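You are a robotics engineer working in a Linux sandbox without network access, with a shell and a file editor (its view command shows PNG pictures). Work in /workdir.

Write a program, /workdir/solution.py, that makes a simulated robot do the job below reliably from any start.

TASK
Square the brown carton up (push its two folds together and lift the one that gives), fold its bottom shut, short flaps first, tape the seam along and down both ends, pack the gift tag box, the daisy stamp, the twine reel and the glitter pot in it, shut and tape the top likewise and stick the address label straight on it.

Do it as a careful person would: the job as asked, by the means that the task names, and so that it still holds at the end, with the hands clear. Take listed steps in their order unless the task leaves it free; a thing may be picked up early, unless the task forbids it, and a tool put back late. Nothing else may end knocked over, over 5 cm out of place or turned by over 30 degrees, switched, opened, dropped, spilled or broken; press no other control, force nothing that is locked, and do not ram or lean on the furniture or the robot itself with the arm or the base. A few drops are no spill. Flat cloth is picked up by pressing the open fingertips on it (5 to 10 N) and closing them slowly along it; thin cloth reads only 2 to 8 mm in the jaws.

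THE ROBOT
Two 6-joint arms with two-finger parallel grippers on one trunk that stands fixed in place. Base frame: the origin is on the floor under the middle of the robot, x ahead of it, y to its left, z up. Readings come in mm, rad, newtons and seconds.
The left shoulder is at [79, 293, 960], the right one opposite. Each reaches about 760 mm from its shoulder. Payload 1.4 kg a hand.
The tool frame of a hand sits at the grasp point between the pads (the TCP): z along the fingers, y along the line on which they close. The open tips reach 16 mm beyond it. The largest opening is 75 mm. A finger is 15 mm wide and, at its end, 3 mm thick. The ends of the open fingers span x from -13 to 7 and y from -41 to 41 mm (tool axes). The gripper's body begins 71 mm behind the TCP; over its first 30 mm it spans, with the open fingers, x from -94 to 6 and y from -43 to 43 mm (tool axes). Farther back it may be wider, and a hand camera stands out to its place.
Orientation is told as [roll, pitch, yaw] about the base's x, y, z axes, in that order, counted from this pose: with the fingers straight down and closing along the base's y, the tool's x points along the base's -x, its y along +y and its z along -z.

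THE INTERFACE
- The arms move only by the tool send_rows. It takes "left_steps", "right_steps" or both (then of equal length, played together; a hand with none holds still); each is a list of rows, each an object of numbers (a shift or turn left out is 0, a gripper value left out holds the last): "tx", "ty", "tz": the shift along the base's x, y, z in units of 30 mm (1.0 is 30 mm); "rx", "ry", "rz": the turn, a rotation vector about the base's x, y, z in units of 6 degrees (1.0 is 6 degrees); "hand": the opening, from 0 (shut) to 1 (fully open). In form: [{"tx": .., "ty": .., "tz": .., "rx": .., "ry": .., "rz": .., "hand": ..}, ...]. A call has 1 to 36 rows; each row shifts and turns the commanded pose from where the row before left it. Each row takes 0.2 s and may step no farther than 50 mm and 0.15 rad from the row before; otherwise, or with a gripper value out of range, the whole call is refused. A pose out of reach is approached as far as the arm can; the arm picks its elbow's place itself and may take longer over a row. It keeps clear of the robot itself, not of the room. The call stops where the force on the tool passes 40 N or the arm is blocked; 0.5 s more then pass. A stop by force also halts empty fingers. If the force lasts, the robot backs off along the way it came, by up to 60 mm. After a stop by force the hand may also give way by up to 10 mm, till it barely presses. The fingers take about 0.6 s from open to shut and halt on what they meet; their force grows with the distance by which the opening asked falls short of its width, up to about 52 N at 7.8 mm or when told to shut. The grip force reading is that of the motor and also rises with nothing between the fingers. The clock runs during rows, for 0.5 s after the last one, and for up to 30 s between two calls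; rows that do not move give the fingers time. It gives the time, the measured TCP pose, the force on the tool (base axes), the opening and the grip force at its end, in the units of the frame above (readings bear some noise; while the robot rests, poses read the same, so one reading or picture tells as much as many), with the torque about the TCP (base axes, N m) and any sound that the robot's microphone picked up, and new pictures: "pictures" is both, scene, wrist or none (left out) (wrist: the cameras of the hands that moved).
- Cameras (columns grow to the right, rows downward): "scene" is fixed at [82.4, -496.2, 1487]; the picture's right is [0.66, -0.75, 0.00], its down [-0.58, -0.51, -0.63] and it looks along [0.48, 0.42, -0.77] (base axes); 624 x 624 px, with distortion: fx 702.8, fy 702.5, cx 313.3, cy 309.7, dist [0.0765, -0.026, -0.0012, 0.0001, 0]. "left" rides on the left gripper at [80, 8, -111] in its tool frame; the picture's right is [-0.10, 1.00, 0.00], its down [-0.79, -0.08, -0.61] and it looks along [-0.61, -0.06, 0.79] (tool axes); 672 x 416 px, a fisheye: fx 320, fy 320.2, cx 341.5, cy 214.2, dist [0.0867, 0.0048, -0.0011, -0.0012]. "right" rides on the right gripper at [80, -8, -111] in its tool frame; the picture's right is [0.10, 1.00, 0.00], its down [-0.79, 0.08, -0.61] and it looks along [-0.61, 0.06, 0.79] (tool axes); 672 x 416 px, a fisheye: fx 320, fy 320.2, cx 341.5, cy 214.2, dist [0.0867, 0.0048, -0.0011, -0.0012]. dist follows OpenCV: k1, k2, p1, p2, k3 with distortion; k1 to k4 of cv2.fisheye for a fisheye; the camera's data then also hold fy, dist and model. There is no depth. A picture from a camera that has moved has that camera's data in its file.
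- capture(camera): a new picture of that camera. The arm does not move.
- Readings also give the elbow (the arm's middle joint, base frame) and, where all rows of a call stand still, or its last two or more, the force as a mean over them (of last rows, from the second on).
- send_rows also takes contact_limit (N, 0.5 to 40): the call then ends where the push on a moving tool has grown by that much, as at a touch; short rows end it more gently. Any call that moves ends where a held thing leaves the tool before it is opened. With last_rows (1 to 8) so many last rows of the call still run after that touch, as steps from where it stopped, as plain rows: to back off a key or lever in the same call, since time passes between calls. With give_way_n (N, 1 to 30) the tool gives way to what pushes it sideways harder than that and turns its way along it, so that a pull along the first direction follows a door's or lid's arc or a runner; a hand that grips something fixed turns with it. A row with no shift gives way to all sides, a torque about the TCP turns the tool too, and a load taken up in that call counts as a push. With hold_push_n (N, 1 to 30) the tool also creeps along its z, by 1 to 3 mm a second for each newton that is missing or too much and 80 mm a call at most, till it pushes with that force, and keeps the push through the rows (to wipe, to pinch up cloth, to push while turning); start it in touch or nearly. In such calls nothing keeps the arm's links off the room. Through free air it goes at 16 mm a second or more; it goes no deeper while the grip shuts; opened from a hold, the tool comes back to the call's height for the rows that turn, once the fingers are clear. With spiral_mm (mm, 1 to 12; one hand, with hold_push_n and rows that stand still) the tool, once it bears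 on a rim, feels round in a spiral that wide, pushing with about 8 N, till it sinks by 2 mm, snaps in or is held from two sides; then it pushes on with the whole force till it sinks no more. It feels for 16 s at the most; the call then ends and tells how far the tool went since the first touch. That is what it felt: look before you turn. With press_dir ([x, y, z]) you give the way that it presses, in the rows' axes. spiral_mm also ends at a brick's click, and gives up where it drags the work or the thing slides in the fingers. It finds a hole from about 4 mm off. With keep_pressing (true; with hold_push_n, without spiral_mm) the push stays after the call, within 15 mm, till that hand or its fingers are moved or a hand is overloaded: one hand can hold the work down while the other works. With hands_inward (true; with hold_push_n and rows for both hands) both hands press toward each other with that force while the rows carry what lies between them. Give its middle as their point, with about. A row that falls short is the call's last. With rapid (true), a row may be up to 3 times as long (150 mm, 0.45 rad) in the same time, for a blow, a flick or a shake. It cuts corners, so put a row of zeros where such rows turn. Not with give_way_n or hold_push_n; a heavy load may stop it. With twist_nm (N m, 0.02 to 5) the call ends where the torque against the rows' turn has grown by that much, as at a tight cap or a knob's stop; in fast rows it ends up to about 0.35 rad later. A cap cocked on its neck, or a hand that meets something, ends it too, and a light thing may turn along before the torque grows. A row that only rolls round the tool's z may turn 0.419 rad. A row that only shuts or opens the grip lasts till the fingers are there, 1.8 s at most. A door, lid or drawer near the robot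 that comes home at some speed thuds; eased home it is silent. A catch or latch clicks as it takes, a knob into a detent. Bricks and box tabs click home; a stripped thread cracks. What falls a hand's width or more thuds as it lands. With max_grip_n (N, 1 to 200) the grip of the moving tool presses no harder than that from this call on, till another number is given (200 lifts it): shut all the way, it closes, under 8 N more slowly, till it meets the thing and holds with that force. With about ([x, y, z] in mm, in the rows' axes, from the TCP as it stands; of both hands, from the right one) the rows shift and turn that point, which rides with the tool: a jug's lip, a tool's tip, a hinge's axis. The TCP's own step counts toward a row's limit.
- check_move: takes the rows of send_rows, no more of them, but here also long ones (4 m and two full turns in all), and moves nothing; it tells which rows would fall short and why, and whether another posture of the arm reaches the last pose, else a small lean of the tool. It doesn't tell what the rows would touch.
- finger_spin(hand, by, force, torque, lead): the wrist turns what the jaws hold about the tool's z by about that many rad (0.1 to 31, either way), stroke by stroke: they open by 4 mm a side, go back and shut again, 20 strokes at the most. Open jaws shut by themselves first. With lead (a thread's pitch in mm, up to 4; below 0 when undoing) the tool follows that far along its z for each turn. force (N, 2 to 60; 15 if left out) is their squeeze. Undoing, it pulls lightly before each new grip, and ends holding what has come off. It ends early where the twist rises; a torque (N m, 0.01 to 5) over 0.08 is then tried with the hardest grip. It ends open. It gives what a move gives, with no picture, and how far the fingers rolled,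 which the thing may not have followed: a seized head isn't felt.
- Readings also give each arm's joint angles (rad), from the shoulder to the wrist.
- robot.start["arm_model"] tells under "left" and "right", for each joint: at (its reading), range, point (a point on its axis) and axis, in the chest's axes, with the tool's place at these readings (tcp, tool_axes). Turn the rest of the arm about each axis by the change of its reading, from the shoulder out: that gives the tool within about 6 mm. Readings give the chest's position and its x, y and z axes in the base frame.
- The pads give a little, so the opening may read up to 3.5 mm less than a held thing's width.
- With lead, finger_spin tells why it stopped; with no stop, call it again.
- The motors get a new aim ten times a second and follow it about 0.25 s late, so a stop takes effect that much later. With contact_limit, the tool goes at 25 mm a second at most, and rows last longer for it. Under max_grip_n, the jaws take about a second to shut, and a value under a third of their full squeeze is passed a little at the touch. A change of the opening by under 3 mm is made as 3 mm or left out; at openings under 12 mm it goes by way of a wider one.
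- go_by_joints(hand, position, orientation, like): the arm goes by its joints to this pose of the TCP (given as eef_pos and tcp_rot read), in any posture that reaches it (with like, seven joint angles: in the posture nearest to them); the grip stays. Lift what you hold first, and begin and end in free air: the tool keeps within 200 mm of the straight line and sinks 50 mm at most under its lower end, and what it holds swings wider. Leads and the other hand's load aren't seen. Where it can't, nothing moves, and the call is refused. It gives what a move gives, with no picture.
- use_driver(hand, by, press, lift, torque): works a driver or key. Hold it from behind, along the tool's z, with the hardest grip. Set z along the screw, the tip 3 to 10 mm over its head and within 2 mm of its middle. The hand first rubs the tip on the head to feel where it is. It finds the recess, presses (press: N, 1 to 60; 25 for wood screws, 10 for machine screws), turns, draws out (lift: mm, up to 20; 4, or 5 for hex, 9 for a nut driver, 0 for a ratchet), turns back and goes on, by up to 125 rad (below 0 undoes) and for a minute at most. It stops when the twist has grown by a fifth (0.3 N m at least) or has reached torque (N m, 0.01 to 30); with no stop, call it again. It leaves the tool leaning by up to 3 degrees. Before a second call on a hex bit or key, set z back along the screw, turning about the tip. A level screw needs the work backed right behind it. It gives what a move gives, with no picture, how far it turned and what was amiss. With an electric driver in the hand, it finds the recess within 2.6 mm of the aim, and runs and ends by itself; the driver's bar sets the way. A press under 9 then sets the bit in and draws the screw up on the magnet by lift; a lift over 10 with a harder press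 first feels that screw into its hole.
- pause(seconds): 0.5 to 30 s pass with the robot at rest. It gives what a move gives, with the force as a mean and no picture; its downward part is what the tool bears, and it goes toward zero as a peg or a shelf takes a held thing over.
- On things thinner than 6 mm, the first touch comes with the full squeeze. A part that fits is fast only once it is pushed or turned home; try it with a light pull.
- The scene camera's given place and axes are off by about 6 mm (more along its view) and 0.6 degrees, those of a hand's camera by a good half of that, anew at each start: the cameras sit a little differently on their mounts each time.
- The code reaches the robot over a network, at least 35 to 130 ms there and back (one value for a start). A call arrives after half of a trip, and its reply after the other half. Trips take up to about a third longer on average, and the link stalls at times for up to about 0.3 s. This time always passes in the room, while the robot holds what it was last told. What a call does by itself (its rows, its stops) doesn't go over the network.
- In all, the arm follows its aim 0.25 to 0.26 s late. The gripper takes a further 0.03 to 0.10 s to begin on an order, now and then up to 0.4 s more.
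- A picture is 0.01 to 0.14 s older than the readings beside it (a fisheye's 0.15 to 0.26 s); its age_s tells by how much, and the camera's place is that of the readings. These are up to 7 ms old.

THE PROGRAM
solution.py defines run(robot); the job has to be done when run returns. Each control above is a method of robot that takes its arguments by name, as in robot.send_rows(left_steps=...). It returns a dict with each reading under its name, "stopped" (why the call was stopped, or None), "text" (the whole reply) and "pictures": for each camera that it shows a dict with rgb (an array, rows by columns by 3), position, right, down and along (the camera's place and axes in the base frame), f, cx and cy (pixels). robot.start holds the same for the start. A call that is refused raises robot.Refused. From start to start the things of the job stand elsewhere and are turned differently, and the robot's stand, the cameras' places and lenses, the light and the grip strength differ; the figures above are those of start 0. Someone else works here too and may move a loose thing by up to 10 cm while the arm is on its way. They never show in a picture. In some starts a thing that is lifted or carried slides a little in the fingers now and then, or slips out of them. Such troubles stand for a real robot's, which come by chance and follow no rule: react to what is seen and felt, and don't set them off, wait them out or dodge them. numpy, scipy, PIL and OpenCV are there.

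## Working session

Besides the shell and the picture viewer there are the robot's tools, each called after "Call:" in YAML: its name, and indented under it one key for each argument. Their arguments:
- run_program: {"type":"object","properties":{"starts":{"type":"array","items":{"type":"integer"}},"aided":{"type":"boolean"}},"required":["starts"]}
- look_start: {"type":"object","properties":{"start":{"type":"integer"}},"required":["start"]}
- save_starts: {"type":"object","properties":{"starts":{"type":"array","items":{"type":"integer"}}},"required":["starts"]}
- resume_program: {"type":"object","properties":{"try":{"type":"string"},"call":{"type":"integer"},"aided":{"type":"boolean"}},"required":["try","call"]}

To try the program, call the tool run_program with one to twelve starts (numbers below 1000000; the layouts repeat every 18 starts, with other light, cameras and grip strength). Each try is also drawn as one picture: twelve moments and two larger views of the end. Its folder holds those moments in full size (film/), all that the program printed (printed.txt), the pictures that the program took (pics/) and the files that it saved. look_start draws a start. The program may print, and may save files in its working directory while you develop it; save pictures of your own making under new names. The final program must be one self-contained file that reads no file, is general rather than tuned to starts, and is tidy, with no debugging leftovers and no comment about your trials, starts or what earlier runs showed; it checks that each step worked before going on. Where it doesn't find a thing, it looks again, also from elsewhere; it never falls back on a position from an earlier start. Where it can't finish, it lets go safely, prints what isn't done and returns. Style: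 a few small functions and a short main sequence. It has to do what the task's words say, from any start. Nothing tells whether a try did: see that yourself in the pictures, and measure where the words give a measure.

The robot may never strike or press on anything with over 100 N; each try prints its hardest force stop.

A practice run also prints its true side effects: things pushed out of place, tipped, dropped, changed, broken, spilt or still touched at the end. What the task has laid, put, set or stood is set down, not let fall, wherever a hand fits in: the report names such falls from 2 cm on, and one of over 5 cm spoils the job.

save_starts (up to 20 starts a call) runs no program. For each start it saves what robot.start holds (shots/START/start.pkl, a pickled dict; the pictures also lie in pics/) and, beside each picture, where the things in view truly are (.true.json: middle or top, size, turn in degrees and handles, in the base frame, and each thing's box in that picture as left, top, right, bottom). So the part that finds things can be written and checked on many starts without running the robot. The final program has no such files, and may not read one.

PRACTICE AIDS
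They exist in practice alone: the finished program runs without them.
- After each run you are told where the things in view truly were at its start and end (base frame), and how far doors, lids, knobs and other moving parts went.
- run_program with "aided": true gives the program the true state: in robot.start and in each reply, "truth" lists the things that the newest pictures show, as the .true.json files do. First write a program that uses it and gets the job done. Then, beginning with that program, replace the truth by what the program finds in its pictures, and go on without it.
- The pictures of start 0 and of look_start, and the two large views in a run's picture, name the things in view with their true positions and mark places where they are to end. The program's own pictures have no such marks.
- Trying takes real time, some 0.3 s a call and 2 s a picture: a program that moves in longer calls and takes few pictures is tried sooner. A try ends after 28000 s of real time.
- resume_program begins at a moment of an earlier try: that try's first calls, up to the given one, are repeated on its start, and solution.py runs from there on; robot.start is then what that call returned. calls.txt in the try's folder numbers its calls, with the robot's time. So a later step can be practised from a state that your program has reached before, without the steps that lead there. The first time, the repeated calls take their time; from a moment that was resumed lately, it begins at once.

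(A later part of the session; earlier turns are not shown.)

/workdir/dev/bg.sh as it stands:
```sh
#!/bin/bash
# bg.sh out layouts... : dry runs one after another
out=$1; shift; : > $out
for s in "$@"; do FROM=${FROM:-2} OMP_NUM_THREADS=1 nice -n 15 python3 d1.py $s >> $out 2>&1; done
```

```bash
cd /workdir; cat src/c_rig.py src/e_find.py
```

```text
# ---------------------------------------------------------------- moving

def row(A, B, opening):
    step = [*(B[:3, 3] - A[:3, 3]) / 30, *np.degrees(rotvec(B[:3, :3] @ A[:3, :3].T)) / 6, opening]
    return dict(zip(("tx", "ty", "tz", "rx", "ry", "rz", "hand"), map(float, step)))


def with_push(goal):
    return goal if isinstance(goal, tuple) else (goal, np.zeros(3))


class Rig:
    """The robot with both arms, and what it knows of the room."""

    def __init__(self, robot):
        self.robot = robot
        self.left, self.right = self.arms = Arm("left"), Arm("right")
        self.mat = self.scene_camera = self.carton = None
        self.or_else = []  # Other ways in which the carton may have come to lie.
        self.places, self.homes, self.packed, self.sounds = {}, {}, {}, ""
        self.least, self.gains = -2.5, 1
        self.take(robot.start)

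    def take(self, reply):
        self.reply = reply
        self.sounds += "".join(line for line in reply["text"].splitlines() if line.startswith("heard:"))
        for arm in self.arms:
            arm.read(reply)

    def expect(self, fact, otherwise):
        if not fact:
            raise Trouble(otherwise)

    def adopt(self, arm, merit, mark, path):
        """The path of a plan, if it leaves room enough."""
        note("plan", arm.side, round(merit, 1), round(mark, 1))
        if mark < self.least:
            raise Trouble(f"the {arm.side} hand cannot get at its work")
        return path

    def choose(self, arm, paths, things, opening, cost=0, but=()):
        return self.adopt(arm, *best(arm, paths, self.fixtures(*things, but=but), opening, cost))

    def either(self, plans):
        """The arm that has the better plan, and its path."""
        arm = max(plans, key=lambda arm: plans[arm][0])
        return arm, self.adopt(arm, *plans[arm])

    def play(self, tracks, **options):
        """Sends poses, one a row, for one or both arms. Returns why it was stopped, if it was."""
        aims = {arm: [arm.aim] for arm in tracks}
        for poses in zip(*tracks.values()):
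            n = int(np.max([gap(aims[arm][-1], T) / vec(48, 8.3) for arm, T in zip(tracks, poses)])) + 1
            for arm, T in zip(tracks, poses):
                aims[arm] += list(slide(aims[arm][-1], T, np.arange(1, n + 1) / n))
        for first in range(0, len(aims[arm]) - 1, 36):
            parts = {arm: aims[arm][first:first + 37] for arm in tracks}
            rows = {arm.side + "_steps": [row(A, B, arm.opening) for A, B in zip(part, part[1:])] for arm, part in parts.items()}
            self.take(self.robot.send_rows(**rows, **options))
            short = re.search(r"out of reach.*?row (\d+)", self.reply["text"])
            for arm, part in parts.items():
                arm.aim = part[int(short[1]) - 1 if short else -1]
            if self.reply["stopped"]:
                note("STOPPED", self.reply["stopped"])
                for arm in self.arms:
                    arm.push = np.zeros(3)
                    arm.accept()
                    arm.aim = arm.reading
                return self.reply["stopped"]
            if short:
                note("STOPPED", "short", [gap(arm.aim, aims[arm][-1]) for arm in tracks])
                return None if all(within(arm.aim, aims[arm][-1], 35, 12) for arm in tracks) else "out of reach"
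        return None

    def follow(self, paths, speed=30, **options):
        """Moves arms through true poses, each alone or with the force to push with, at speed mm a row."""
        tracks = {arm: [] for arm in paths}
        for goals in zip(*[map(with_push, path) for path in paths.values()]):
            far = np.max([(*gap(arm.goal, T), np.linalg.norm(push - arm.push)) for arm, (T, push) in zip(paths, goals)], axis=0)
            n = int(max(far[0] / speed, far[1] / min(speed / 3, 6.5), far[2] / 3)) + 1
            for arm, (T, push) in zip(paths, goals):
                start, before = arm.goal, arm.push
                tracks[arm] += [arm.command(between(start, T, k / n), before + (push - before) * k / n) for k in range(1, n + 1)]
        return self.play(tracks, **options)

    def go(self, paths, speed=30, **options):
        """Like follow, where a stop means that something went wrong."""
        stopped = self.follow(paths, speed, **options)
        self.expect(not stopped, f"a hand was stopped: {stopped}")

    def move(self, goals, speed=30, within=None):
        """Moves hands through free air, and goes on correcting till they are within so many mm."""
        for _ in range(4):
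            self.go({arm: [T] for arm, T in goals.items()}, speed)
            for arm in goals:
                arm.accept()
            if not within or all(gap(arm.goal, T)[0] < within for arm, T in goals.items()):
                break

    def work(self, paths, speed=10, within=5, most=7, helper=None, across=False):
        """Follows paths of (pose, push) against a resistance. Each push but the helper's is mended by up to so many newtons
        as its hand lags, or as it lags across the push."""
        extras = {arm: np.zeros(3) for arm in paths}
        for goals in zip(*paths.values()):
            for attempt in range(3):
                stopped = self.follow({arm: [(T, push + extras[arm])] for arm, (T, push) in zip(paths, goals)}, speed)
                self.expect(attempt < 2 or not stopped, f"a hand was stopped at work: {stopped}")
                lags = {arm: arm.lag(unit(push) if across else 0 * push) for arm, (_, push) in zip(paths, goals) if arm is not helper}
                for arm, (_, more) in lags.items():
                    extra = extras[arm] + (0.5 if across else 0.8) * more
                    extras[arm] = extra / max(np.linalg.norm(extra) / most, 1) * (not stopped)
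                if not stopped and all(np.linalg.norm(short) < within for short, _ in lags.values()):
                    break
            brief(self, *[x for arm in paths for x in (arm.side[0], arm.lag()[0], arm.push)])

    def other(self, arm):
        return self.arms[arm is self.left]

    def fixtures(self, *things, but=()):
        """The blocks of the room, with these further ones."""
        return [part for name, T in self.places.items() if name not in but for part in blocks_of(name, T)] + list(things)

    def around(self, arm, *things):
        """All that an arm has to keep clear of on its way: the room, the carton, the other arm and these blocks."""
        return self.fixtures(*arm_blocks(self.other(arm)), *(self.carton.blocks() if self.carton else ()), *things)

    def travel(self, arm, goal, things=(), speed=40, within=None):
        """Takes a hand to a pose by a clear way."""
        q, path = arm.joints(arm.goal)[0], []
        for via in route(arm, goal, self.around(arm, *things)):
            count = int(np.abs(via - q).max() / 0.04) + 1
            poses = arm.frames(q + (via - q) * np.linspace(0, 1, count + 1)[1:, None])[-1]
            for T, following in zip(poses, [*poses[1:], None]):
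                far = following is None or gap(path[-1] if path else arm.goal, following) / vec(speed, 6.5)
                if np.max(far) >= 1:
                    path.append(T)
            q, path = via, path + path[-1:]
        self.go({arm: path}, speed)
        arm.accept()
        if within and gap(arm.goal, goal)[0] > within:
            self.move({arm: goal}, within=within)

    def grip(self, openings, rows=3, **options):
        for arm, opening in openings.items():
            arm.opening = opening
        self.play({arm: [arm.aim] * rows for arm in openings}, **options)

    def wait(self, seconds):
        self.take(self.robot.pause(seconds=seconds))

    def park(self, *arms):
        self.move({arm: pose((270, -arm.sign * 300, 1010), turn(Y, -15) @ DOWN) for arm in arms}, speed=45)

    def rest(self, *arms):
        """Takes hands out of the way: to a clear place on their own side, where they hide the least from the scene camera."""
        outs = np.arange(125, -21, -5)
        watched = apply(self.mat, [*itertools.product(range(-230, 91, 80), range(-380, 381, 40), (0, 170))])
        for arm in arms:
            poses = pose(arm.base, turn(Z, -arm.sign * outs)) @ pose((220, 0, 70), turn(Y, -20) @ DOWN)
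            rooms = room_left(arm, arm.joints(poses)[0], self.around(arm))
            hides = vec(*[hidden(self.scene_camera[:3, 3], watched, arm_blocks(arm, T, 1)).mean() for T in poses])
            goal = poses[np.argmax(np.minimum(rooms, 30) - 30 * ndimage.maximum_filter1d(hides, 3) - np.abs(outs - 65 - 25 * arm.sign) / 50)]
            if not within(arm.goal, goal, 30, 10):
                self.travel(arm, goal)

    def look(self, arm=None):
        """A picture of the scene camera or of a hand's camera, with the arms marked in it."""
        if arm is None:
            view = View(self.robot.capture(camera="scene")["pictures"]["scene"], self.scene_camera, self.gains)
        else:
            self.wait(0.5)
            view = View(self.robot.capture(camera=arm.side)["pictures"][arm.side], gains=arm.gains)
            view.T = arm.camera(view, arm.reading)
        for each in self.arms:
            centres, radii = balls(each, each.joints(each.now())[0], each.width / 75)
            apart = np.linalg.norm(centres - view.T[:3, 3], axis=1) > 3 * radii + 45
            view.cover(centres[apart], radii[apart] + (1 if each is arm else 5))
        return view


class Rehearsal(Rig):
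    """A copy of the rig that only imagines its moves, and keeps the worst mark of its plans."""

    def __init__(self, rig, least):
        vars(self).update(copy.deepcopy({**vars(rig), "robot": None, "reply": None}), least=least, worst=99)

    def adopt(self, arm, merit, mark, path):
        self.worst = min(self.worst, mark)
        return super().adopt(arm, merit, mark, path)

    def follow(self, paths, *_, **__):
        for arm, path in paths.items():
            arm.goal = with_push(path[-1])[0]

    def move(self, goals, *_, **__):
        self.follow({arm: [T] for arm, T in goals.items()})

    def travel(self, arm, goal, things=(), **_):
        route(arm, goal, self.around(arm, *things))
        arm.goal = goal

    def skip(self, *_, **__):
        pass

    work = follow
    play = wait = expect = skip


def rehearsed(rig, options, step, enough=1.5):
    """The first of the options with which a step goes well in thought, or else the one with which it goes best."""
    least, chosen = rig.least + 1, None
    for option in options:
        trial = Rehearsal(rig, least)
        try:
            step(trial, option)
        except Trouble:
            continue
        least, chosen = trial.worst, option
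        if least > enough:
            break
    if chosen is None:
        raise Trouble("there is no place where the hands can do the work")
    note("rehearsed", step.__name__, [k for k, option in enumerate(options) if option is chosen], round(least, 1))
    return chosen


# ---------------------------------------------------------------- finding things by their colours and shapes

def box(x0, x1, y0, y1):
    return vec([x0, y0], [x1, y0], [x1, y1], [x0, y1])


def disc(radius, at=(0, 0)):
    return at + radius * turn(Z, np.arange(0, 360, 10))[:, :2, 0]


def coloured(view, hues=(0, 360), saturations=(0, 1), values=(0, 1), gaps=1):
    """The pixels of a colour, with gaps of so many pixels closed."""
    h, s, v = hsv(view.rgb)
    mask = ((h - hues[0]) % 360 <= hues[1] - hues[0]) & (s >= saturations[0]) & (s <= saturations[1]) & (v >= values[0]) & (v <= values[1])
    return cv2.morphologyEx(np.uint8(mask), cv2.MORPH_CLOSE, cv2.getStructuringElement(cv2.MORPH_ELLIPSE, (int(gaps) | 1,) * 2)) > 0


def darker(view, reach):
    """The pixels that are much darker than most within so many pixels."""
    light = view.rgb.max(2)
    return light < 0.75 * cv2.medianBlur(light, 2 * int(reach / 2) + 3)


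def layers_of(name, view, scale):
    """A thing as layers from the bottom up, each (the pixels of its colour if it has one, bottom, top, outline). Scale is in pixels a mm."""
    if name == "gun":
        blue, orange = coloured(view, (195, 290), (0.1, 1), (0.12, 1)), coloured(view, (12, 45), (0.55, 1), (0.25, 1))
        return [(blue, 14, 14, box(-153, -20, -28, -4)), (orange, -24, 24, disc(54, (37, 12))), (blue, 27, 27, disc(37, (37, 12)))]
    if name == "feeder":
        return [(coloured(view, saturations=(0, 0.5), values=(0, 0.4)), -70, -5, box(-30, 82, -55, 55)), *layers_of("label", view, scale)]
    if name == "label":
        return [(coloured(view, saturations=(0, 0.2), values=(0.55, 1), gaps=12 * scale), 0, 0, box(-57, 57, -38, 38))]
    if name == "tray":
        return [(tan(view) + green(view) == 0, 6, 6, box(-90, 90, -90, 90))]
    if name == "gift tag box":
        return [(coloured(view, (165, 200), (0.22, 1), (0.12, 1), 16 * scale), 0, 28, box(-35, 35, -22.5, 22.5))]
    if name == "daisy stamp":
        return [(coloured(view, (15, 55), (0.2, 0.7), (0.36, 1)), 4, 25, box(-25, 25, -18, 18)), (coloured(view, (-60, 90), values=(0, 0.38)), 25, 25, disc(12))]
    if name == "twine reel":
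        return [(coloured(view, (-25, 14), (0.45, 1), (0.1, 1)), 2, 32, disc(18.5)), (None, 33, 34, disc(22)), (darker(view, 20 * scale), 34, 34, disc(4.8))]
    return [(coloured(view, (30, 60), (0.62, 1), (0.2, 1)), 0, 23, disc(19)), (coloured(view, (0, 360), (0, 0.25), (0, 0.4), 9 * scale), 23, 34, disc(20))]


def stamps_of(parts, size, rim):
    """Patterns for layers, each given as polygons and hiding those after it: positive inside it, negative on a rim around it."""
    ring, drawn, stamps = cv2.getStructuringElement(cv2.MORPH_ELLIPSE, (2 * rim + 1,) * 2), np.zeros((size, size), np.uint8), []
    for polygons in parts:
        above = drawn.copy()
        for polygon in polygons:
            cv2.fillPoly(drawn, [np.int32(16 * polygon)], 1, shift=4)
        shape = np.float32(drawn - above)
        inner, outer = shape - 0.7 * cv2.erode(shape, ring), cv2.dilate(shape, ring) - shape
        stamps.append((inner / (inner.sum() + 1) - outer / (outer.sum() + 1)) * np.sqrt(inner.sum()))
    return stamps


def match(view, name, guess, reach, angles, step, rim=8):
    """The pose near a guess in which a thing fits a picture best, and how well it fits where it is not hidden: 1 is perfect."""
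    eye = apply(inv(guess), view.T[:3, 3])
    layers = layers_of(name, view, view.focal[0] / np.linalg.norm(eye))[::-1]
    level = layers[0][2]
    slices = [[eye[:2] + (outline @ turn(Z, angle)[:2, :2].T - eye[:2]) * ((eye[2] - level) / (eye[2] - np.linspace(bottom, top, 12)))[:, None, None]
               for _, bottom, top, outline in layers] for angle in angles]
    size = int((max(np.abs(part).max() for parts in slices for part in parts) + rim) / step) + 1
    span = step * np.arange(-size - int(reach / step), size + int(reach / step) + 1)
    telling = [k for k, layer in enumerate(layers) if layer[0] is not None]
    charts = np.array([view.rectify((2 * layers[k][0].astype(np.float32) - 1) * view.clear, guess @ pose(level * Z), span, span) for k in telling])
    stamps = np.array([stamps_of([part / step + size for part in parts], 2 * size + 1, int(rim / step)) for parts in slices])[:, telling]
    scores = np.array([sum(cv2.matchTemplate(*pair, cv2.TM_CCORR) for pair in zip(charts, each)) / np.abs(each).sum() for each in stamps])
    scores -= np.abs(angles)[:, None, None] / 3000
    top = np.unravel_index(scores.argmax(), scores.shape)
    nearby = tuple(slice(max(i - 3, 0), i + 4) for i in top)
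    k, row, column = np.array(ndimage.center_of_mass(np.maximum(scores[nearby] - scores[top] + 0.02, 0))) + [part.start for part in nearby]
    products = stamps[top[0]] * charts[:, top[1]:top[1] + 2 * size + 1, top[2]:top[2] + 2 * size + 1]
    shown = np.abs(products[-1]).sum() >= 0.25 * np.abs(stamps[top[0], -1]).sum()
    place = guess @ flat_pose(span[size] + step * column, span[size] + step * row, np.interp(k, range(len(angles)), angles), 0)
    return place, shown * products.sum() / max(np.abs(products).sum(), 0.6 * np.abs(stamps[top[0]]).sum())


def spot(view, name, guess, reach=150):
    """Searches a picture for a thing, first widely and then finely. If it fits badly, the picture is tried lighter and darker."""
    widest, fits = {"twine reel": 0, "glitter pot": 0, "gift tag box": 90, "daisy stamp": 90}.get(name, 40), []
    for gain in (1, 1.55, 0.75):
        shown = copy.copy(view)
        shown.tint(gain)
        place, _ = match(shown, name, guess, reach, np.arange(-widest, widest + 1, 5), 2)
        fits.append(match(shown, "label" if name == "feeder" else name, place, 8, np.arange(-6, 7) if widest else [0], 0.8))
        if fits[-1][1] > 0.62:
            break
    return max(fits, key=lambda fit: fit[1])


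def find_leaflet(view, mat):
    """The frame of the leaning leaflet, at its lower edge."""
    xs, ys = np.arange(90, 300, 2.0), np.arange(-120, 160, 5.0)
    white = view.rectify(coloured(view, saturations=(0, 0.22), values=(0.4, 1)).astype(np.float32), mat, xs, ys)
    edge = xs[np.argmax(cv2.blur(white, (5, 1)) > 0.7, axis=1)] - 3
    slope, place = stats.siegelslopes(edge, ys)
    return mat @ flat_pose(place, 0, -np.degrees(np.arctan(slope)), 0) @ pose(-10 * X, turn(Y, 42))


def find(rig, name, arm=None, reach=150):
    """Looks for a thing near where it was thought to be, with the scene camera or a hand's. Tells whether it was seen."""
    if rig.robot is None:
        return True
    view = rig.look(arm)
    place, score = spot(view, name, rig.places[name], reach)
    noted(rig, name, view, place, score)
    seen = score > (0.38 if within(place, rig.places[name], 22, 10) else 0.48)
    if seen:
        rig.places[name] = place
    return seen


def reach_for(rig, arm, name, way_to, opening):
    """Brings the open hand over a thing, looks from there and follows it if it has been moved. Returns the way down to it."""
    rig.grip({arm: opening})
    for again in range(4):
        place = rig.places[name]
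        way = way_to(place)
        rig.travel(arm, way[0], within=2)
        high = apply(way[0], (80, 0, -111))[2] > TABLE + 120
        if not (high and find(rig, name, arm, 110) or find(rig, name) or again):
            rig.rest(arm)
            seek(rig, name)
        elif within(place, rig.places[name], 10, 8):
            return rig.places[name] @ inv(place) @ way
    raise Trouble(f"the {name} does not stay in one place")


def set_free(rig, arm, opening, away):
    """Opens the hand on a thing that it has set down, notes its place and draws back."""
    name, place = arm.load, arm.goal @ inv(arm.grip)
    arm.unload()
    rig.go({arm: [arm.goal]})
    rig.grip({arm: opening}, max_grip_n=200)
    rig.move({arm: away}, speed=15, within=6)
    rig.places[name] = flat_pose(*place[:2, 3], heading(place), TABLE + (29 if name == "gun" else 2))


def put_back(rig, arm):
    """Sets the thing in a hand down where it was taken."""
    rig.travel(arm, above(arm, arm.taken_at, 30), speed=25)
    rig.move({arm: arm.taken_at}, speed=6)
    set_free(rig, arm, min(arm.width / 75 + 0.35, 1), above(arm, arm.taken_at, 50))
```

```bash
cd /workdir/dev; ./bg.sh /tmp/dryB 3 9 12 17 > /dev/null 2>&1 &
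sleep 1; cd /workdir; cat src/f_a_model.py src/f_c_fold.py
```

```text
# ---------------------------------------------------------------- the carton

HALF = vec(78.5, 108.5, 51)
BOARD, FLAP, SLOT, TOP = 3.5, 76.0, 6.0, 53.0
FLAT, OPENED = -86.5, -48.5
UNSQUARED = (FLAT, -77, -67, -57.5, OPENED, -40)
PANELS = list(itertools.product(("short", "long"), (1, -1)))


class Carton:
    """The opened carton. Its frame sits in the middle: x across the seam, y along it, z to the end that is worked on."""

    def __init__(self, T, shear=0.0, folds=None):
        self.T, self.shear = T, shear
        self.folds = folds or {(kind, side, end): 0.0 for kind, side in PANELS for end in (1, -1)}

    def moved(self, T=None, shear=None):
        return Carton(self.T if T is None else T, self.shear if shear is None else shear, dict(self.folds))

    def stands(self):
        return abs(self.T[2, 2]) > 0.5

    def wall(self, kind, side):
        """A wall's frame: x along it, y out of its outer face, z to the end that is worked on."""
        slant = turn(Z, self.shear)
        if kind == "short":
            return self.T @ pose(side * (HALF[1] - BOARD / 2) * Y, slant @ turn(Z, 90 - 90 * side))
        return self.T @ pose(slant @ X * side * (HALF[0] - BOARD / 2), turn(Z, -90 * side))

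    def flap(self, kind, side, angle=None, end=1):
        """A flap's frame: x along its crease, y out of its outer face, z to its free edge."""
        crease = pose((HALF[2] - 4 * (kind == "short")) * Z, turn(X, self.folds[kind, side, end] if angle is None else angle))
        return self.wall(kind, side) @ pose(R=turn(Y, 90 - 90 * end)) @ crease

    def blocks(self, but=()):
        parts = []
        for kind, side in PANELS:
            wall = vec(HALF[0], BOARD / 2, HALF[2] - 4) if kind == "short" else vec(HALF[1], BOARD / 2, HALF[2])
            parts.append(block(self.wall(kind, side), -wall, wall))
            parts += [block(self.flap(kind, side, end=end), (SLOT - wall[0], -BOARD / 2, 0), (wall[0] - SLOT, BOARD / 2, FLAP))
                      for end in (1, -1) if (kind, side, end) not in but]
        return parts


def lying(front, shear):
    """The carton on its side, given the place of the wall that lies on the mat."""
    return Carton(front @ pose(BOARD / 2 * Z, turn(Y, -90)) @ pose(turn(Z, shear) @ X * (HALF[0] - BOARD / 2)), shear)


def underside(carton):
    """The place of the wall on which a lying carton rests."""
    return carton.T @ inv(lying(np.eye(4), carton.shear).T)


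# ---------------------------------------------------------------- working the carton

def drag_flat(rig, goal):
    """Presses open fingertips on the flat carton and draws it to a place."""
    carton = rig.carton
    yaws, leans = vec(*itertools.product(range(0, 360, 15), range(0, 51, 10))).T
    fronts = slide(underside(carton), goal, (0, 0, 0.25, 0.5, 0.75, 1))
    paths = fronts @ touch(vec([0, -75, 60], *[[0, -75, 7]] * 5), Z, (turn(Z, yaws) @ turn(Y, leans) @ DOWN)[:, None])[0]
    arm, plan = rig.either({arm: best(arm, paths, rig.fixtures(), 1, leans / 10 + weakness(arm, paths[:, 1], 12)) for arm in rig.arms})
    rig.grip({arm: 1})
    approach(rig, {arm: plan})
    rig.move({arm: plan[1]}, speed=10)
    pull = 3 * unit((plan[-1] - plan[1])[:3, 3] + 0.1 * Z)
    rig.work({arm: [(T, share * pull - 10 * Z) for T, share in zip(plan[1:], (0, 1, 1, 1, 1))]}, most=5)
    reached = arm.now() if rig.robot else arm.goal
    rig.go({arm: [(reached, -10 * Z), reached, pose(50 * Z) @ reached]}, speed=15)
    carton.T = lying(goal, carton.shear).T
    rig.rest(arm)


def plan_opening(rig, angles):
    """The ways of a hand at each fold as the carton opens by these angles, and the places of the wall that stays on the mat."""
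    (left, right), front = rig.arms, underside(rig.carton)
    widest = np.maximum.accumulate(angles)
    late, ups = np.interp(widest, (55, 97), (0, 1)), np.interp(widest[3:], (35, 62), (0, 26))
    fronts = front @ pose(-60 * late[:, None] * Y)
    folds = (fronts @ pose((0, -105, BOARD), turn(X, -angles)) @ pose(-153.5 * Y))[:, :3, 3]
    # Where the fold juts out over the table's edge, the fingers push it with their roots: so the wrist gives less.
    deep = 50 * (apply(inv(rig.mat), folds[0])[0] < TABLE_EDGE - 20)
    right.point = TIP - deep * Z
    tips = folds - np.r_[16, 14, np.full(11, 8), 20, 35][:, None] * front[:3, 1] + np.r_[45, np.interp(angles[1:], (2, 60), (-6, -10))][:, None] * Z
    leans, yaws, more, overs = vec(*itertools.product(range(-20, 61, 5), range(-30, 31, 10), (0, 15), (10, 18))).T[..., None]
    paths = tip_at(tips, front[:3, :3] @ turn(Y, -leans - more * late) @ turn(X, -overs) @ facing(-Z, Y) @ turn(Z, yaws)) @ pose(deep * (1 - late)[:, None] * Z)
    costs = (np.abs(leans) + np.abs(yaws) + more + 2 * overs)[:, 0] / 5 + 2 * weakness(right, paths[:, 4], 25, front[:3, 1])
    plans = {right: rig.choose(right, paths, [], 0, costs)}
    stops = vec([0, 122, 55], [0, 117, 4], [0, 110, 0], *[[0, 106 - up / slope, up] for up, slope in zip(ups, np.tan(np.radians(widest[3:])))])
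    leans, unders, yaws = vec(*itertools.product(range(5, 51, 5), range(15, 41, 5), range(-40, 41, 10))).T[..., None]
    axes = turn(X, -18 * late) @ turn(Y, -leans) @ turn(X, -unders) @ facing(-Z, -X) @ turn(Z, yaws)
    paths = tip_at((fronts @ pose(stops))[:, :3, 3], front[:3, :3] @ axes)
    # The fingertip's low corner should lead, and meet the fold at the height of its crease.
    leads, heights = 15 * axes[:, 0, 1, 0] * np.sign(axes[:, 0, 2, 0]), 6 * np.abs(axes[:, 0, 2, 1])
    costs = np.abs(leans - 15)[:, 0] / 5 + 4 * np.abs(heights - 3.2) + 2 * np.abs(leads - 3.5) + 2 * weakness(left, paths[:, 4], 22, front[:3, 1])
    merit, mark, path = best(left, paths, rig.fixtures(*lying(fronts, angles - 90).blocks()), 0, costs)
    plans[left] = rig.adopt(left, merit, min(mark, np.interp(merit - mark, (70, 90), (-1.4, 0.2)) if mark > 0 else mark - 1.4), path)
    return plans, fronts


def open_up(rig):
    """Pushes the two folds of the flat carton together and raises the one that gives."""
    flat = rig.carton.shear < -80
    angles = np.maximum(vec(2, 2, 2, 3, 5, 12, 24, 35, 48, 62, 78, 97, 70, 45, 25), 0 if flat else rig.carton.shear + 90)
    (left, right), (plans, fronts) = rig.arms, plan_opening(rig, angles)
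    inward = fronts[0, :3, 1]
    most = min(arm.strength(arm.joints(plans[arm][4])[0], inward) + 4 * (arm is left) for arm in rig.arms)
    note("strength", *[arm.strength(arm.joints(plans[arm][4])[0], inward).round() for arm in rig.arms], *[(fronts[0, :3, :3].T @ plans[arm][4][:3, :3])[1, k] for arm, k in ((left, 0), (right, 2))])
    rig.adopt(right, 0, (most - 21) / 4, None)
    pushes = np.minimum(vec(0, 0, 4, 14, 25, 25, 21, 12, 6, 3, 2, 2, 0, 0, 0), most if flat else 8)[:, None]
    presses = np.r_[0, 0, np.full(6, 7), np.zeros(7)][:, None]
    forces = {right: pushes * (fronts[0, :3, :3] @ turn(X, -angles / 3) @ Y), left: -(0.9 * pushes + 1) * inward - presses * Z}

    def advance(steps, speed):
        rig.go({arm: list(zip(plans[arm][steps], forces[arm][steps])) for arm in rig.arms}, speed)
        brief(rig, "open", left.force, right.force, "%.1f" % np.linalg.norm(apply(left.now(), TIP) - apply(right.now(), right.point)))
        return np.linalg.norm(apply(left.now(), TIP) - apply(right.now(), right.point))

    rig.grip({left: 0, right: 0})
    approach(rig, plans, None)
    rig.move({arm: plans[arm][1] for arm in rig.arms}, speed=15, within=1.5)
    rig.go({left: [(plans[left][2], -7 * Z)]}, speed=5)
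    advance([2, 3], 4)
    for _ in range(4):
        opened = advance([4] * 15, 4) - advance([5] * 8 + [6], 4) > 4 or not flat
        if opened:
            break
    for steps, speed in (([7, 8], 4), ([9, 10, 11], 6), ([12, 13, 14], 15)) if opened else (([4, 3, 2, 1], 6),):
        advance(steps, speed)
    rig.move({arm: pose(40 * Z - 25 * arm.sign * inward) @ arm.goal for arm in rig.arms})
    right.unload()
    rig.expect(opened, "the carton's folds did not give")
    rig.carton = lying(fronts[-1], OPENED)


def stand_up(rig, goal):
    """Takes the lying carton by its upper flap, draws its far lower edge to the goal while raising it, and rolls it upright over that edge."""
    carton = rig.carton
    edge = pose((inv(carton.T) @ carton.flap("long", -1, end=-1) @ pose(FLAP * Z * (carton.folds["long", -1, -1] < 45)))[:3, 3])
    tilts, lifts = vec(0, 0, 0, 12, 25, 38, 50, 61, 72, 72, 81, 90, 90, 90), vec(0, 0, 0, 0, 0, 3, 7, 10, 12, 6, 3, 0, 0, 0)
    start = carton.T @ edge @ pose(R=turn(Y, 90))
    end = goal @ pose(R=turn(Z, 180 * (goal[:3, 1] @ start[:3, 1] < 0))) @ edge
    stages = carton.moved(pose(lifts[:, None] * Z) @ slide(start, end, np.minimum(tilts / 72, 1)) @ pose(R=turn(Y, tilts - 90)) @ inv(edge))
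    paths, costs = [], []
    for first, last, along, yaw, roll in itertools.product((-15, -25, -35, -45), (-4, 4, 12), (-60, -40, -20, 0), range(-50, 51, 10), (0, 180)):
        flaps = stages.flap("long", 1, np.interp(tilts, (0, 72, 90), (first, -6, last)))
        flaps[:3] = pose(vec([-45, 0, 8], [-10, 0, -0.5 * abs(first)], [0, 0, 0]) @ start[:3, :3].T) @ flaps[:3]
        flaps[-1] = flaps[-1] @ pose((0, 0, 55))
        heights = 35 + max(-first - 25, 0) * (tilts > 0)
        paths.append(flaps @ pose(along * X + heights[:, None] * Z, turn(Y, yaw) @ turn(X, 180) @ turn(Z, roll)))
        costs.append(abs(first) / 5 + (last + abs(along) / 2 + abs(yaw) / 2) / 12)
    blocks, openings = rig.fixtures(*stages.blocks(but=[("long", 1, 1)])), np.r_[0.8, 0.8, np.zeros(10), 0.6, 0.6]
    arm, plan = rig.either({arm: best(arm, np.array(paths), blocks, openings, np.array(costs)) for arm in rig.arms})
    rig.rest(rig.other(arm))
    pinch(rig, {arm: plan}, 0.8, 3)
    rig.or_else, carton.T = [carton.moved()], goal
    rig.go({arm: plan[3:9]}, speed=12)
    brief(rig, "raised", arm.lag()[0])
    rig.go({arm: [(T, -press * Z) for T, press in zip(plan[9:-1], (0, 1, 3, 4))]}, speed=10)
    brief(rig, "stood", arm.lag()[0])
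    release(rig, {arm: plan[-1]}, 0.6)


def pinches(rig, arm, stages, kind, side, things=()):
    """A plan to take an upright flap from above, to keep hold of it through the carton's stages, and to let go."""
    paths, costs = [], []
    middle = 0 if kind == "short" else side * arm.sign * 55
    bends = (0, -7, -14) if np.any(np.greater(stages.shear, 20)) else (0,)
    for bend, height, along, yaw, roll in itertools.product(bends, (52, 62), (-30, -15, 0, 15, 30), range(-60, 61, 10), (0, 180)):
        grips = stages.flap(kind, side, bend * np.clip(stages.shear / 40, 0, 1)) @ pose((middle + along, 0, height), turn(Y, yaw) @ turn(X, 180) @ turn(Z, roll))
        grips[[0, -1]] = lifted(grips[[0, -1]])
        paths.append(grips)
        costs.append((abs(along) + abs(yaw) / 2 - 2 * bend + height) / 12)
    openings = np.r_[0.5, 0.5, np.zeros(len(grips) - 4), 0.5, 0.5]
    return best(arm, np.array(paths), rig.fixtures(*stages.blocks(but=[(kind, side, 1)]), *things), openings, np.array(costs))


def pinch(rig, plans, opening=0.5, steps=2):
    """Takes hold of flaps as the first poses of each hand's plan tell."""
    rig.grip({arm: opening for arm in plans})
    approach(rig, plans)
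    rig.go({arm: plan[1:steps] for arm, plan in plans.items()}, speed=10)
    rig.grip({arm: 0 for arm in plans}, rows=5)
    note("pinched", [arm.width for arm in plans])
    rig.expect(all(1 < arm.width < 8 for arm in plans), "the fingers missed the flap")
    for arm in plans:
        arm.taken_at = arm.goal


def release(rig, goals, opening=0.5):
    """Ends all pushing, opens the hands and takes them to these poses."""
    rig.go({arm: [arm.goal] for arm in goals})
    for arm in goals:
        arm.unload()
    rig.grip({arm: opening for arm in goals})
    rig.move(goals, speed=15, within=6)


def square(rig, spot, over=57):
    """Takes both short flaps, bends the carton past square so that it stays square, and sets it on the spot."""
    carton = rig.carton
    shears = np.r_[[carton.shear] * 2, np.linspace(carton.shear, over, 7), over / 2, 0, 0, 0]
    places = slide(carton.T @ pose(R=turn(Z, carton.shear / 2)), spot, np.r_[0, 0, 0, 0.4, 0.8, np.ones(8)]) @ pose(R=turn(Z, -shears / 2))
    places[:, 2, 3] += np.r_[0, 0, np.full(9, 10), -3, -3]
    plans, others = {}, []
    for arm in rig.arms:
        plans[arm] = rig.adopt(arm, *pinches(rig, arm, carton.moved(places, shears), "short", -arm.sign, others))
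        others = [(T, half + 15) for T, half in arm_blocks(arm, plans[arm], 0.5)]
    pinch(rig, plans)
    rig.go({arm: plan[2:9] for arm, plan in plans.items()}, speed=12)
    rig.go({arm: plan[9:-1] for arm, plan in plans.items()}, speed=12)
    carton.T, carton.shear = spot, 0.0
    release(rig, {arm: plan[-1] for arm, plan in plans.items()})


def hold(rig, arms, flaps, spot):
    """The one of these hands that does it best pinches one of these flaps. Returns it, and its way to draw the carton to the spot."""
    stages = rig.carton.moved(slide(rig.carton.T, spot, (0, 0, 0.25, 0.5, 0.75, 1, 1)))
    arm, plan = rig.either({arm: max([pinches(rig, arm, stages, *flap) for flap in flaps], key=lambda plan: plan[0]) for arm in arms})
    rig.rest(rig.other(arm))
    pinch(rig, {arm: plan})
    return arm, plan


def shift(rig, spot):
    """Draws the carton to a spot by one of its upright flaps, in two goes if it has to turn far."""
    for goal in slide(rig.carton.T, spot, [1] if within(rig.carton.T, spot, 999, 60) else [0.3, 1]):
        if not within(rig.carton.T, goal, 12, 4):
            arm, plan = hold(rig, rig.arms, [flap for flap in PANELS if rig.carton.folds[(*flap, 1)] < 20], goal)
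            rig.go({arm: plan[2:-1]}, speed=12)
            rig.work({arm: [(plan[-2], np.zeros(3))]}, most=2)
            rig.carton.T = goal
            release(rig, {arm: plan[-1]})
            locate(rig)


def sweep(rig, arm, kind, side, angles, things, radius=58):
    """The best way for shut fingers to come to a flap, to sweep it through these angles and to draw back."""
    frames, options = rig.carton.flap(kind, side, angles), []
    stages = rig.carton.moved()
    stages.folds[kind, side, 1] = angles + 2
    for along in (0, -20, 20) if kind == "short" else (0,):
        points = (frames @ pose(vec([along, 20, radius + 15], *[[along, 2, radius]] * (len(angles) - 2), [along, 22, radius])))[:, :3, 3]
        poses, slopes = touch(points, frames[:, :3, 1], DOWNWARD[:, None])
        rises = -DOWNWARD[..., 2] @ frames[:, :3, 2].T
        poses[..., :3, 3] += (np.maximum(-slopes, 0) * (FLAP - radius) / np.maximum(rises, 0.3))[..., None] * frames[:, :3, 1]
        costs = abs(along) / 100 + 12 * np.maximum(np.interp(angles, (40, 80), (0.25, 0.1)) - slopes, 0)
        options.append(smoothest(arm, poses, rig.fixtures(*stages.blocks(), *things), 0, costs))
        if options[-1][1] > 2:
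            break
    return rig.adopt(arm, *max(options, key=lambda option: option[0]))


def bend(rig, kind, side):
    """Pinches a flap, bends it part of the way down and lets its crease set."""
    carton, first = rig.carton, rig.carton.folds[kind, side, 1]
    angles, folded = vec(first, first, 20, 40, 56, 32, 32), carton.moved()
    folded.folds[kind, side, 1] = angles
    places = list(itertools.product(range(-60, 61, 30) if kind == "long" else range(-40, 41, 20), range(-50, 51, 10)))
    places += [(end * 92, end * yaw) for end in (1, -1) for yaw in range(0, 91, 10) if kind == "long"]
    grips = np.array([pose((along, 0, 61), turn(Y, yaw) @ turn(X, 180) @ turn(Z, roll)) for along, yaw in places for roll in (0, 180)])
    paths = carton.flap(kind, side, angles) @ grips[:, None] @ pose(-np.r_[45, np.zeros(5), 45][:, None] * Z)
    blocks = rig.fixtures(*folded.blocks(but=[(kind, side, 1)]))
    costs = np.abs(grips[:, 0, 3]) / 10 * (kind == "short")
    arm, plan = rig.either({arm: best(arm, paths, blocks, np.r_[0.45, 0.45, 0, 0, 0, 0.35, 0.35], costs) for arm in rig.arms})
    rig.rest(rig.other(arm))
    pinch(rig, {arm: plan}, 0.45)
    arm.point = apply(inv(plan[1]) @ carton.flap(kind, side), (0, 0, 0))
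    rig.go({arm: [(T, -6 * Z) for T in plan[1:5]]}, speed=12)
    rig.wait(6)
    snap(rig, "bent")
    rig.go({arm: [(plan[5], -4 * Z)]}, speed=12)
    carton.folds[kind, side, 1] = 32
    release(rig, {arm: plan[-1]}, 0.35)


def fold_short(rig, side):
    """Sweeps a short flap down into the carton and lets its crease set, while the other hand holds the carton."""
    carton, arm, other = rig.carton, rig.arms[side < 0], rig.arms[side > 0]
    _, holding = hold(rig, [other], [("short", -side)] if carton.folds["short", -side, 1] < 20 else [("long", 1), ("long", -1)], carton.T)
    first = carton.folds["short", side, 1]
    angles = np.r_[first, np.linspace(first, 150, 10 - int(first // 15)), 112, 90]
    plan = sweep(rig, arm, "short", side, angles, arm_blocks(other))
    rig.grip({arm: 0})
    rig.travel(arm, plan[0], within=2)
    pushes = -carton.flap("short", side, angles)[:, :3, 1] * np.interp(angles - first, (0, 15 + first, 90), (0, 3.5, 4.5))[:, None]
    backing = 2 * carton.wall("short", side)[:3, 1] * (first < 20) - pushes * (1, 1, 0) - 13 * Z
    rig.work({arm: list(zip(plan, pushes))[1:-2], other: [(other.goal, push) for push in backing[1:-2]]}, within=7, helper=other)
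    rig.wait(5)
    snap(rig, "folded")
    rig.go({arm: plan[-2:], other: [other.goal] * 2}, speed=12)
    carton.folds["short", side, 1] = 88
    rig.rest(arm)
    release(rig, {other: holding[-1]})


def press_long(rig):
    """Presses both long flaps down together, a hand on each, so that the carton stays where it is, and lets their creases set."""
    carton, paths = rig.carton, {}
    rig.grip({arm: 0 for arm in rig.arms})
    for arm in rig.arms:
        first = carton.folds["long", -arm.sign, 1]
        angles = np.r_[first - 4, np.linspace(first - 2, 90, 5), 70, 52]
        plan = sweep(rig, arm, "long", -arm.sign, angles, [block(carton.T, (0, -400, TOP + 15), (400 * arm.sign, 400, 600))])
        approach(rig, {arm: plan})
        paths[arm] = list(zip(plan, -carton.flap("long", -arm.sign, angles)[:, :3, 1] * (0.6, 0.6, 1) * vec(0, 0, 3, 6, 8, 10, 0, 0)[:, None]))
    rig.work({arm: path[1:-2] for arm, path in paths.items()}, most=3)
    rig.wait(6)
    snap(rig, "pressed")
    rig.go({arm: path[-2:] for arm, path in paths.items()}, speed=12)
    carton.folds["long", 1, 1] = carton.folds["long", -1, 1] = 52
    rig.rest(*rig.arms)


def press_top(rig, arm, places, press, things):
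    """Presses shut fingertips on the taped top, at one of the places (x, y, cost) where they are clear of these things."""
    axes = ORIENTATIONS[touch(Z, Z, ORIENTATIONS)[1] > 0.3]
    points = places[:, None, None] * (1, 1, 0) + (TOP + vec(35, 0))[:, None] * Z
    paths = touch(apply(rig.carton.T, points), Z, axes[:, None])[0].reshape(-1, 2, 4, 4)
    plan = rig.choose(arm, paths, things + rig.carton.blocks(), 0, np.repeat(places[:, 2], len(axes)) + weakness(arm, paths[:, -1], press))
    rig.grip({arm: 0})
    rig.travel(arm, plan[0], within=2)
    rig.go({arm: [plan[1], (plan[1], -press * Z)]}, speed=10)


def lift_off(rig, arm):
    rig.go({arm: [arm.goal, pose(45 * Z) @ arm.goal]}, speed=15)
    rig.rest(arm)


def on_bottom(spot):
    return flat_pose(*spot[:2, 3], heading(spot), TABLE + TOP)


def tip_over(rig, spot):
    """Takes the carton between two fingertips and tips it on to its right side. The right hand lets it down and slips out."""
    (left, right), carton = rig.arms, rig.carton
    tilts = vec(0, 0, 0, 0, 10, 20, 30, 40, 50, 60, 70, 76, 82, 87, 90, 90)
    levels = slide(carton.T, spot, np.minimum(tilts / 60, 1))
    frames = levels @ pose(R=turn(Y, -tilts))
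    frames[:, 2, 3] = TABLE + (HALF[2] + FLAP) * np.cos(np.radians(tilts)) + HALF[0] * np.sin(np.radians(tilts))
    stages, normals = carton.moved(frames), frames[:, :3, 0]
    outs, squeezes = HALF[0] + np.r_[30, 6, np.zeros(13), 30], np.r_[0, 0, 0, np.full(8, 3.5), 4, 4, 4, 4, 0]
    points = frames[:, :3, 3] + 18 * frames[:, :3, 2]
    tips = points - (outs + 3)[:, None] * normals
    tips[-5:] = (frames[-5:] @ pose((-HALF[0], 0, TOP)))[:, :3, 3] + vec(32, 30, 12, -15, -40)[:, None] * spot[:3, 0]
    tips[-5:, 2] = TABLE + vec(24, 7, 6, 6, 15)
    paths, costs = [], []
    for first, least, yaw, side in itertools.product((10, 20, 30), (8, 13, 18), range(-50, 51, 10), (1, -1)):
        dips = np.interp(tilts, (20, 60, 70, 76, 82), (first, least, least, 22, 32))
        paths.append(tip_at(tips, levels[:, :3, :3] @ turn(Z, yaw) @ turn(Y, dips) @ facing(X, side * Y)))
        costs.append(abs(yaw) / 15 + first / 20 + least / 2)
    plans = {right: rig.choose(right, np.array(paths), carton.moved(np.concatenate([frames[:9], pose(999 * Z) @ frames[9:]])).blocks(), 0, np.array(costs))}
    poses, slopes = touch(points + outs[:, None] * normals, normals, DOWNWARD[:, None])
    plans[left] = rig.adopt(left, *smoothest(left, poses, rig.fixtures(*stages.blocks()), 0, 10 * np.maximum(0.2 - slopes, 0), 3))
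    rig.grip({left: 0, right: 0})
    approach(rig, plans)
    rig.move({arm: plan[1] for arm, plan in plans.items()}, speed=12, within=2)
    forces = {left: -squeezes[:, None] * normals, right: (squeezes * np.interp(tilts, (70, 82), (1, 0)))[:, None] * normals}
    paths = {arm: list(zip(plan, forces[arm])) for arm, plan in plans.items()}
    rig.carton = Carton(frames[-1] @ pose(R=turn(X, 180)), carton.shear, {(kind, side, -end): angle for (kind, side, end), angle in carton.folds.items()})
    rig.or_else = [carton, rig.carton.moved(on_bottom(spot))]
    rig.work({arm: path[3:11] for arm, path in paths.items()}, within=9, most=4, across=True)
    for k in range(11, len(tilts)):
        rig.go({arm: [path[k]] for arm, path in paths.items()}, speed=10)
        brief(rig, tilts[k], *[arm.lag()[0] for arm in rig.arms])
    rig.rest(right, left)
```

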